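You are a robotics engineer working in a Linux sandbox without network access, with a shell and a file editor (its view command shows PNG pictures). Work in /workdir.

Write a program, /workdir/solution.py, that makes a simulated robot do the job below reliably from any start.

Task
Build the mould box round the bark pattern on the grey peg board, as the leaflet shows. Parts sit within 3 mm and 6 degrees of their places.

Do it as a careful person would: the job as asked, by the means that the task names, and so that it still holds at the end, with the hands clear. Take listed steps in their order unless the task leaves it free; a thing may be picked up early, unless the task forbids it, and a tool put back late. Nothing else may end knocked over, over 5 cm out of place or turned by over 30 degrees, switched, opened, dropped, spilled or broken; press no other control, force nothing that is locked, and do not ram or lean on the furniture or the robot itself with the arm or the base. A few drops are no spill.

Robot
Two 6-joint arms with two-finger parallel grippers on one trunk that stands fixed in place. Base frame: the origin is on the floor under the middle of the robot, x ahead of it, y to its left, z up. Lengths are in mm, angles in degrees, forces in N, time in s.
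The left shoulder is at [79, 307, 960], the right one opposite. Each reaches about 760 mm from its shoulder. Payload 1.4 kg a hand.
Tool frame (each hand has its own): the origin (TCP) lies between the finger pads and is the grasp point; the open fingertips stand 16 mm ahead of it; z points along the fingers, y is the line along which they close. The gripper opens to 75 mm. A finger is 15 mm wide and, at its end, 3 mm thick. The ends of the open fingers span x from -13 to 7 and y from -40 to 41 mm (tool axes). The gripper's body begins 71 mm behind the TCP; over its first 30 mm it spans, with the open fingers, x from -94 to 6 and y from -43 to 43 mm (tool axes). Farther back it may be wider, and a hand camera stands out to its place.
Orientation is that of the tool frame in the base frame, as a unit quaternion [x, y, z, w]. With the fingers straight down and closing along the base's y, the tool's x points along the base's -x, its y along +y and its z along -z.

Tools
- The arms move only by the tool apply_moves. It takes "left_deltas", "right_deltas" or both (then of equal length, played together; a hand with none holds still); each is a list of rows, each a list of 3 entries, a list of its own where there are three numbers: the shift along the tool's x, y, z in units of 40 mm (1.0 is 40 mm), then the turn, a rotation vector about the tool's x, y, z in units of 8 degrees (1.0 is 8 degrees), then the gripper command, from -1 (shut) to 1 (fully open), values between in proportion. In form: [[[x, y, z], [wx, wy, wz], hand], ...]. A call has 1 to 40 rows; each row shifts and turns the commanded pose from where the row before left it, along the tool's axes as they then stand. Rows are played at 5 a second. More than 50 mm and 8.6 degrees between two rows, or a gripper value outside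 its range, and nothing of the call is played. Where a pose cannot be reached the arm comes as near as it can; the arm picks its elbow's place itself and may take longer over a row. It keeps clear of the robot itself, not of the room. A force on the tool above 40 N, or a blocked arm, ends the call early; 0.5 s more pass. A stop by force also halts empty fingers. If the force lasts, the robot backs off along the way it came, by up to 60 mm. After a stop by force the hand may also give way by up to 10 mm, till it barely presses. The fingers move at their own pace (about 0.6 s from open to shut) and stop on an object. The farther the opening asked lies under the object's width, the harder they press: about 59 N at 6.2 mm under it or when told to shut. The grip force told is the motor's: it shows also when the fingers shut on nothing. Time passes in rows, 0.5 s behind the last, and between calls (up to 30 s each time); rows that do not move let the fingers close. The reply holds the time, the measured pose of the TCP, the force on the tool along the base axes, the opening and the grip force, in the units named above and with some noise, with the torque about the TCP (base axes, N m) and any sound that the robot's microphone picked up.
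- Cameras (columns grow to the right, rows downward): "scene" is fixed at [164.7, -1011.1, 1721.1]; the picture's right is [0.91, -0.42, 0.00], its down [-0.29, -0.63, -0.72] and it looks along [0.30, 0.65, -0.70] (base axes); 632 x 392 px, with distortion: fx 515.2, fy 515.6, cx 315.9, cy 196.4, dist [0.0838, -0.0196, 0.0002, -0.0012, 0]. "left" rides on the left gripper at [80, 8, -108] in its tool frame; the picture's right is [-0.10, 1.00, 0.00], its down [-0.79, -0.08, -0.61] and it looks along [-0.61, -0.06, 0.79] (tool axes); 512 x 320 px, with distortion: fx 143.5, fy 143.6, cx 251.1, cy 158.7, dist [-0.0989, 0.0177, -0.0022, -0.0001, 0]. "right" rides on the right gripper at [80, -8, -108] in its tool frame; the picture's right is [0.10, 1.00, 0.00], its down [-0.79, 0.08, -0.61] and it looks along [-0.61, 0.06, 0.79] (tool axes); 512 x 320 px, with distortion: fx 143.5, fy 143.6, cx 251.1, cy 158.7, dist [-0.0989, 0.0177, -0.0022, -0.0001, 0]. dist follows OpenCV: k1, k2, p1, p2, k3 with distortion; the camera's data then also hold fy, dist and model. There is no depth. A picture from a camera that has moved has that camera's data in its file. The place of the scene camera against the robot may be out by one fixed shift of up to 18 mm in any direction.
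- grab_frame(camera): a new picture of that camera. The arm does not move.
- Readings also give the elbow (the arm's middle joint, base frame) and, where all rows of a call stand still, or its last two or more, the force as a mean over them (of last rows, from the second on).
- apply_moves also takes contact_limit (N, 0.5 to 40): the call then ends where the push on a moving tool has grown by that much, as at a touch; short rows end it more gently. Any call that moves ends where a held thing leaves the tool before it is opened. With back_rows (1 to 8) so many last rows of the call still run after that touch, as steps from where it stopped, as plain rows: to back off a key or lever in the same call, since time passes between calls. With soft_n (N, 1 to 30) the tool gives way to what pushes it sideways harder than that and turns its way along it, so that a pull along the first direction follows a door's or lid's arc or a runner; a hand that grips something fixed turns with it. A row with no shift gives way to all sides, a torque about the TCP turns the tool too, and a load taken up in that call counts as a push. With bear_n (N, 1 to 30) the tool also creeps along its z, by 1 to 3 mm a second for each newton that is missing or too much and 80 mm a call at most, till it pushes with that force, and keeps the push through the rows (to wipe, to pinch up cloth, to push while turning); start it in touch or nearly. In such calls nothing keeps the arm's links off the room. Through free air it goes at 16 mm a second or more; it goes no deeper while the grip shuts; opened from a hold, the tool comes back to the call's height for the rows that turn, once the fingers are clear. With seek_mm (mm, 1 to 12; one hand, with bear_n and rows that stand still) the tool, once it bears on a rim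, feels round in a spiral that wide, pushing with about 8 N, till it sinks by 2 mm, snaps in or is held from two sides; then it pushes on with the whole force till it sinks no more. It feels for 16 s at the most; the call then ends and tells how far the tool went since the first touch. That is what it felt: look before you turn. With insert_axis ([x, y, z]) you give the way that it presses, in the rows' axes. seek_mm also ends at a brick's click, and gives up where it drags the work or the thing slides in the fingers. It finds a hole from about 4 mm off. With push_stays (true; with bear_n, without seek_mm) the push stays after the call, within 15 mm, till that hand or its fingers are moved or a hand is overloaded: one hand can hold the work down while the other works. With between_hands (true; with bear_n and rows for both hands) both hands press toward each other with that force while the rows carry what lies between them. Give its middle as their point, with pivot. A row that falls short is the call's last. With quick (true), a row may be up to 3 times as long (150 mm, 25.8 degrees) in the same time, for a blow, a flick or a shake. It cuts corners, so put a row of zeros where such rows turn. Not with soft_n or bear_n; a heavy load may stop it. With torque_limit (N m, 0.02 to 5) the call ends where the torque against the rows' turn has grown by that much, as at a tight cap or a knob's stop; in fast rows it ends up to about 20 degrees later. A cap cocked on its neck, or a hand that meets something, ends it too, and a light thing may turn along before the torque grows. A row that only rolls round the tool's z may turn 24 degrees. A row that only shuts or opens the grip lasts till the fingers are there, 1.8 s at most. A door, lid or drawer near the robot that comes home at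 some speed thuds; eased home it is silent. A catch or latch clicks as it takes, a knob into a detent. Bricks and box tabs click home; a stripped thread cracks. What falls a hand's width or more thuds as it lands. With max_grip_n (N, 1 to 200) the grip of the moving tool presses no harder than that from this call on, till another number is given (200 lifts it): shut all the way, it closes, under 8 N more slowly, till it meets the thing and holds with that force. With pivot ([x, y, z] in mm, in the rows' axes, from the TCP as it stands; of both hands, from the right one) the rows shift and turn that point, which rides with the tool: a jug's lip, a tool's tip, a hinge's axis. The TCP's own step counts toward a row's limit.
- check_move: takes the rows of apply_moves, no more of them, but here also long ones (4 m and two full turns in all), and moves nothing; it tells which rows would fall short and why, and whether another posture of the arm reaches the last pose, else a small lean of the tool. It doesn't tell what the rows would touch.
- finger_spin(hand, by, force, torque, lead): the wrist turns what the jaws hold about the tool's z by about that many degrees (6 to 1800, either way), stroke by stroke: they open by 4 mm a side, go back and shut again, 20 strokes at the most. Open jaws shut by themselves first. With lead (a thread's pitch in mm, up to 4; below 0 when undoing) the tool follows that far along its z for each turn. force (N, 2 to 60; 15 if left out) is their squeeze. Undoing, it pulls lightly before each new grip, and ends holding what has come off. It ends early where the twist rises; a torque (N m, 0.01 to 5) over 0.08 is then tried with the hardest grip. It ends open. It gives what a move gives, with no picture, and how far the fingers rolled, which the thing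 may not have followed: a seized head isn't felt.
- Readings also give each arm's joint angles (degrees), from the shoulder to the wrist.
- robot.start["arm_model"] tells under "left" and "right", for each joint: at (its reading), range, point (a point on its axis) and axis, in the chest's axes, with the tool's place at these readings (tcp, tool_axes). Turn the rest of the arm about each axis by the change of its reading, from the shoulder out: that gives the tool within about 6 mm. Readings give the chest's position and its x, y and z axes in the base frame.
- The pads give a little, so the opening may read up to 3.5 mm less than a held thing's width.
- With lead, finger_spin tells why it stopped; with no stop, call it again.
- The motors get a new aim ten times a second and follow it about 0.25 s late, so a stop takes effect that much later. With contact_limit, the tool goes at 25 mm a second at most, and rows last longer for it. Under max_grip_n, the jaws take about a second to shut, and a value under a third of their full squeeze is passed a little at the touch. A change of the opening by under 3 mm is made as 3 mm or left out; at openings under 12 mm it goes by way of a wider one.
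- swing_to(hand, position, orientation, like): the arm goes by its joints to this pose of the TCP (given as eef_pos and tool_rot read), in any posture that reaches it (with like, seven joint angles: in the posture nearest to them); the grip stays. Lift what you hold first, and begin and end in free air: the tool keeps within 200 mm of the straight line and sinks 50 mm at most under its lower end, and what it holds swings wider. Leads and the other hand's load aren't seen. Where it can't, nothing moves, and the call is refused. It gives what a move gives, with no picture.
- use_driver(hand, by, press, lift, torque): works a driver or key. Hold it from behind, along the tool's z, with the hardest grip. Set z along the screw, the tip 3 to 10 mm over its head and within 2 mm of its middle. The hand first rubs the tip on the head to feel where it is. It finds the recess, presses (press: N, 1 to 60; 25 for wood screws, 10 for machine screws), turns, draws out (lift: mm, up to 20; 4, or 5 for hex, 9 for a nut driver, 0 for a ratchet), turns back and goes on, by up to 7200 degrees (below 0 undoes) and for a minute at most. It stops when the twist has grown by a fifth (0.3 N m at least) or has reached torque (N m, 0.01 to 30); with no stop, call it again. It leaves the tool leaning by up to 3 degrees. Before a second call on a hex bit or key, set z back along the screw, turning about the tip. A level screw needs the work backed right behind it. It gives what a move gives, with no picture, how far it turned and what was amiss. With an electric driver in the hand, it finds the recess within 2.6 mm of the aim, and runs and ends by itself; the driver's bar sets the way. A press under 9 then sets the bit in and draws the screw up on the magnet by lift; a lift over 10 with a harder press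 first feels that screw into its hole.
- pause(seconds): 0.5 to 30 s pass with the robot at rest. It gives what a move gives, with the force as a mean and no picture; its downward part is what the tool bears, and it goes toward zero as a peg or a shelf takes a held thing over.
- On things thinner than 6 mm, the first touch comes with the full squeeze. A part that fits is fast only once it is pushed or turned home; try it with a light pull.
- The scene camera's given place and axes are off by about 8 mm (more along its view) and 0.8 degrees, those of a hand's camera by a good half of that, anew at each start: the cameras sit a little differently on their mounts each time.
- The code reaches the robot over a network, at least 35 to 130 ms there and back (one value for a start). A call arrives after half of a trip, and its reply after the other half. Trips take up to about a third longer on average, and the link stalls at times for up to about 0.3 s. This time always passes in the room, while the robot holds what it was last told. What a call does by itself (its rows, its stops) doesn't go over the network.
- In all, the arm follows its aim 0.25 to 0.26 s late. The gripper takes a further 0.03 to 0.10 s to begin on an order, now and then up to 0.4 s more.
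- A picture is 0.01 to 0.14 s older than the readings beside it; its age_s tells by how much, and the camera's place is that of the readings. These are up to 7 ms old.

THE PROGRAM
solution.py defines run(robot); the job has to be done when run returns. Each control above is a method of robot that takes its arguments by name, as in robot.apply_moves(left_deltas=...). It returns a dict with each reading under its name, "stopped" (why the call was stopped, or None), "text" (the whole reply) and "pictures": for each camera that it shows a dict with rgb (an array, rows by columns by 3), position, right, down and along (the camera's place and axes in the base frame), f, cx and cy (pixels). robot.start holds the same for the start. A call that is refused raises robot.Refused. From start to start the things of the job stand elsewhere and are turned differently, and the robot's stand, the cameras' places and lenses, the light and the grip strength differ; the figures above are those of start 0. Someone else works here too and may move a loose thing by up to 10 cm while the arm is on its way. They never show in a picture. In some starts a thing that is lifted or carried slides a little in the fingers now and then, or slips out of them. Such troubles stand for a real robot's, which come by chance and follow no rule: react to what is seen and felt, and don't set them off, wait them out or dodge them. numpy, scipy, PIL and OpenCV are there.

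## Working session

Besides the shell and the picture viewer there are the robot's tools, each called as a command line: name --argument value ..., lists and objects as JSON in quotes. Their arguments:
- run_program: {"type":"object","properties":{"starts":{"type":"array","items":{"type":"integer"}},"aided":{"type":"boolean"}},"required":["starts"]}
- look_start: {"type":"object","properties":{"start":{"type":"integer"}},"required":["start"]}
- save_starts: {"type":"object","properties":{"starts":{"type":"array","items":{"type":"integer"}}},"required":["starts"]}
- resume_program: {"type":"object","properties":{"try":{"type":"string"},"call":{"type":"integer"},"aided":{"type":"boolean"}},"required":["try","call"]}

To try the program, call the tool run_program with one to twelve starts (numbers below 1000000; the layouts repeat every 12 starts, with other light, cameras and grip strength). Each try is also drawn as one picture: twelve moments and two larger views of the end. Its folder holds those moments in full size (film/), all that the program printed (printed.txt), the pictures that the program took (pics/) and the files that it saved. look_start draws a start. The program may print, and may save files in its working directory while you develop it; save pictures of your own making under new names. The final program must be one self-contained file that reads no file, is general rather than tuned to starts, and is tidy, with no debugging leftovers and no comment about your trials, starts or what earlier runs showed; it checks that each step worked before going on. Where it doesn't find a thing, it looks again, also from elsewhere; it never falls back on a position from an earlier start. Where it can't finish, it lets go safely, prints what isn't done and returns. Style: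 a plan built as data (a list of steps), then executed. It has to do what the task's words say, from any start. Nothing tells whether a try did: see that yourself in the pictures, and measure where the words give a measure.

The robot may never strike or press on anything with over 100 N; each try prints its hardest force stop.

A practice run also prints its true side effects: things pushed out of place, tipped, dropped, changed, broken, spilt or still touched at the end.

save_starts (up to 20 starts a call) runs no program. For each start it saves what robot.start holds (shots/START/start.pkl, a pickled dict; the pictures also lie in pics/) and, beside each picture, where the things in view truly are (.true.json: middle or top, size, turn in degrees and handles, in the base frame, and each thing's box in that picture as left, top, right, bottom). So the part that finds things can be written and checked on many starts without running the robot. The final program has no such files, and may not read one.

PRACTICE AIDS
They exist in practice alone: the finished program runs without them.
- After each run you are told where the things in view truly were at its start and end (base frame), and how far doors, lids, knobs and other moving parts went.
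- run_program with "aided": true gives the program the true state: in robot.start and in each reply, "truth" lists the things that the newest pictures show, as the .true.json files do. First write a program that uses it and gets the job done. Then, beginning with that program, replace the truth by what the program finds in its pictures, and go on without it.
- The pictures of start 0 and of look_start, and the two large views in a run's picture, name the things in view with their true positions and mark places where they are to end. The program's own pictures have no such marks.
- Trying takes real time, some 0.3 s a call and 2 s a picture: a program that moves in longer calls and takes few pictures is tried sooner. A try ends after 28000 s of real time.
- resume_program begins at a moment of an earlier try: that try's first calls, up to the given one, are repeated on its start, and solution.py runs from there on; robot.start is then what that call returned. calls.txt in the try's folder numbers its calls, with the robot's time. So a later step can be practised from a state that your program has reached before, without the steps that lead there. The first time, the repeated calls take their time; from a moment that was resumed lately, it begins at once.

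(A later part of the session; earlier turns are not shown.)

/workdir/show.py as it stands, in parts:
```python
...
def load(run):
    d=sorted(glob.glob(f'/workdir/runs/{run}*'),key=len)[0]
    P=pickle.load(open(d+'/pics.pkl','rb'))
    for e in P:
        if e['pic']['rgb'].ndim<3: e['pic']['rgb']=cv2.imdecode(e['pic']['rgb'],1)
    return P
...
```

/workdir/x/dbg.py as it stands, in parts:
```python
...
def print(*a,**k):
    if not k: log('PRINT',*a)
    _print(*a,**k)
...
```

```bash
cd /workdir; export OMP_NUM_THREADS=1 OPENBLAS_NUM_THREADS=1; python3 - <<'E'
from show import *
P=load('028_start102')
for i in range(60,82):
    T=P[i]['truth'] or []
    print(i,P[i]['h'],P[i]['call'],[(t['name'][:6],t['centre'],t['yaw'],t['tilt']) for t in T if t['name'] in('peg board',) or t['name']=='corner post' and t['centre'][1]>-100 and t['centre'][0]<500 and t['centre'][1]<30], 'lag',np.round(P[i]['lag'],1))
E
python3 show.py 028_start102 63 64 65 66 67 68
```

```text
60 right 287 [('peg bo', [537.0, -42.0, 762.0], -56.0, 0)] lag [ 0.1 -1.5 -0.9 -0.3  0.2  0.3]
61 right 294 [('peg bo', [537.0, -42.0, 762.0], -56.0, 0), ('corner', [451.0, -14.0, 888.0], -56.0, 0)] lag [-0.  -1.2  0.1 -1.2 -0.5 -0.6]
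62 left 295 [('peg bo', [537.0, -42.0, 762.0], -56.0, 0), ('corner', [451.0, -14.0, 888.0], -56.0, 0)] lag [-0.2  0.8 -0.9  0.  -0.6 -0.4]
63 right 298 [('peg bo', [537.0, -42.0, 762.0], -56.0, 0), ('corner', [455.0, -12.0, 818.0], -55.0, 1)] lag [-0.1  0.1  0.9 -2.1 -0.1 -0.2]
64 left 299 [('peg bo', [537.0, -42.0, 762.0], -56.0, 0), ('corner', [455.0, -12.0, 818.0], -55.0, 1)] lag [-0.2  0.8 -0.9  0.  -0.6 -0.4]
65 right 316 [('peg bo', [537.0, -42.0, 762.0], -56.0, 0), ('corner', [455.0, -14.0, 803.0], -56.0, 4)] lag [-0.2  2.7  0.8 -3.6  0.3  0.4]
66 left 317 [('peg bo', [537.0, -42.0, 762.0], -56.0, 0), ('corner', [455.0, -14.0, 803.0], -56.0, 4)] lag [-0.2  0.7 -0.7  0.  -0.5 -0.4]
67 right 321 [('peg bo', [531.0, -45.0, 762.0], -53.0, 0), ('corner', [448.0, -20.0, 804.0], -56.0, 2)] lag [ 0.3 -3.1 -1.4  0.9  0.3  0.6]
68 left 322 [('peg bo', [531.0, -45.0, 762.0], -53.0, 0), ('corner', [448.0, -20.0, 804.0], -56.0, 2)] lag [-0.2  0.7 -0.6  0.  -0.5 -0.4]
69 right 332 [('peg bo', [490.0, -52.0, 762.0], -58.0, 0), ('corner', [447.0, -21.0, 912.0], -54.0, 8)] lag [ 0.  -1.1 -1.3 -1.5  0.  -0.7]
70 left 333 [('peg bo', [490.0, -52.0, 762.0], -58.0, 0), ('corner', [447.0, -21.0, 912.0], -54.0, 8)] lag [-0.2  0.8 -0.7  0.1 -0.4 -0.4]
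71 right 336 [('peg bo', [490.0, -52.0, 762.0], -58.0, 0), ('corner', [408.0, -20.0, 819.0], -58.0, 9)] lag [ 0.1  0.3  0.3 -1.6  0.1  0.3]
72 left 337 [('peg bo', [490.0, -52.0, 762.0], -58.0, 0), ('corner', [408.0, -20.0, 819.0], -58.0, 9)] lag [-0.2  0.7 -0.5  0.1 -0.4 -0.4]
73 right 347 [('peg bo', [490.0, -52.0, 762.0], -58.0, 0), ('corner', [398.0, -25.0, 896.0], -58.0, 13)] lag [ 0.  -1.1  0.  -1.2  0.1  0.1]
74 left 348 [('peg bo', [490.0, -52.0, 762.0], -58.0, 0), ('corner', [398.0, -25.0, 896.0], -58.0, 13)] lag [-0.3  0.4 -0.3 -0.5 -0.6 -0.5]
75 right 351 [('peg bo', [490.0, -52.0, 762.0], -58.0, 0), ('corner', [398.0, -25.0, 824.0], -58.0, 13)] lag [-0.2  0.1  0.2 -1.6  0.  -0.3]
76 left 352 [('peg bo', [490.0, -52.0, 762.0], -58.0, 0), ('corner', [398.0, -25.0, 824.0], -58.0, 13)] lag [-0.3  0.4 -0.3 -0.5 -0.6 -0.5]
77 right 362 [('peg bo', [490.0, -52.0, 762.0], -58.0, 0), ('corner', [409.0, -20.0, 893.0], -58.0, 1)] lag [-0.2  0.2 -0.9 -0.1 -0.1  0.1]
78 left 363 [('peg bo', [490.0, -52.0, 762.0], -58.0, 0), ('corner', [409.0, -20.0, 893.0], -58.0, 1)] lag [-0.2  0.5 -0.  -0.3 -0.3 -0.4]
79 right 366 [('peg bo', [490.0, -52.0, 762.0], -58.0, 0), ('corner', [409.0, -20.0, 824.0], -58.0, 1)] lag [ 0.2  0.4  0.5 -1.5  0.4  0.3]
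80 left 367 [('peg bo', [490.0, -52.0, 762.0], -58.0, 0), ('corner', [409.0, -20.0, 824.0], -58.0, 1)] lag [-0.2  0.5 -0.  -0.3 -0.3 -0.4]
81 right 378 [('peg bo', [490.0, -52.0, 762.0], -58.0, 0), ('corner', [410.0, -19.0, 795.0], -58.0, 0)] lag [-0.1 -0.7 -0.8  0.6  0.1  0. ]
```

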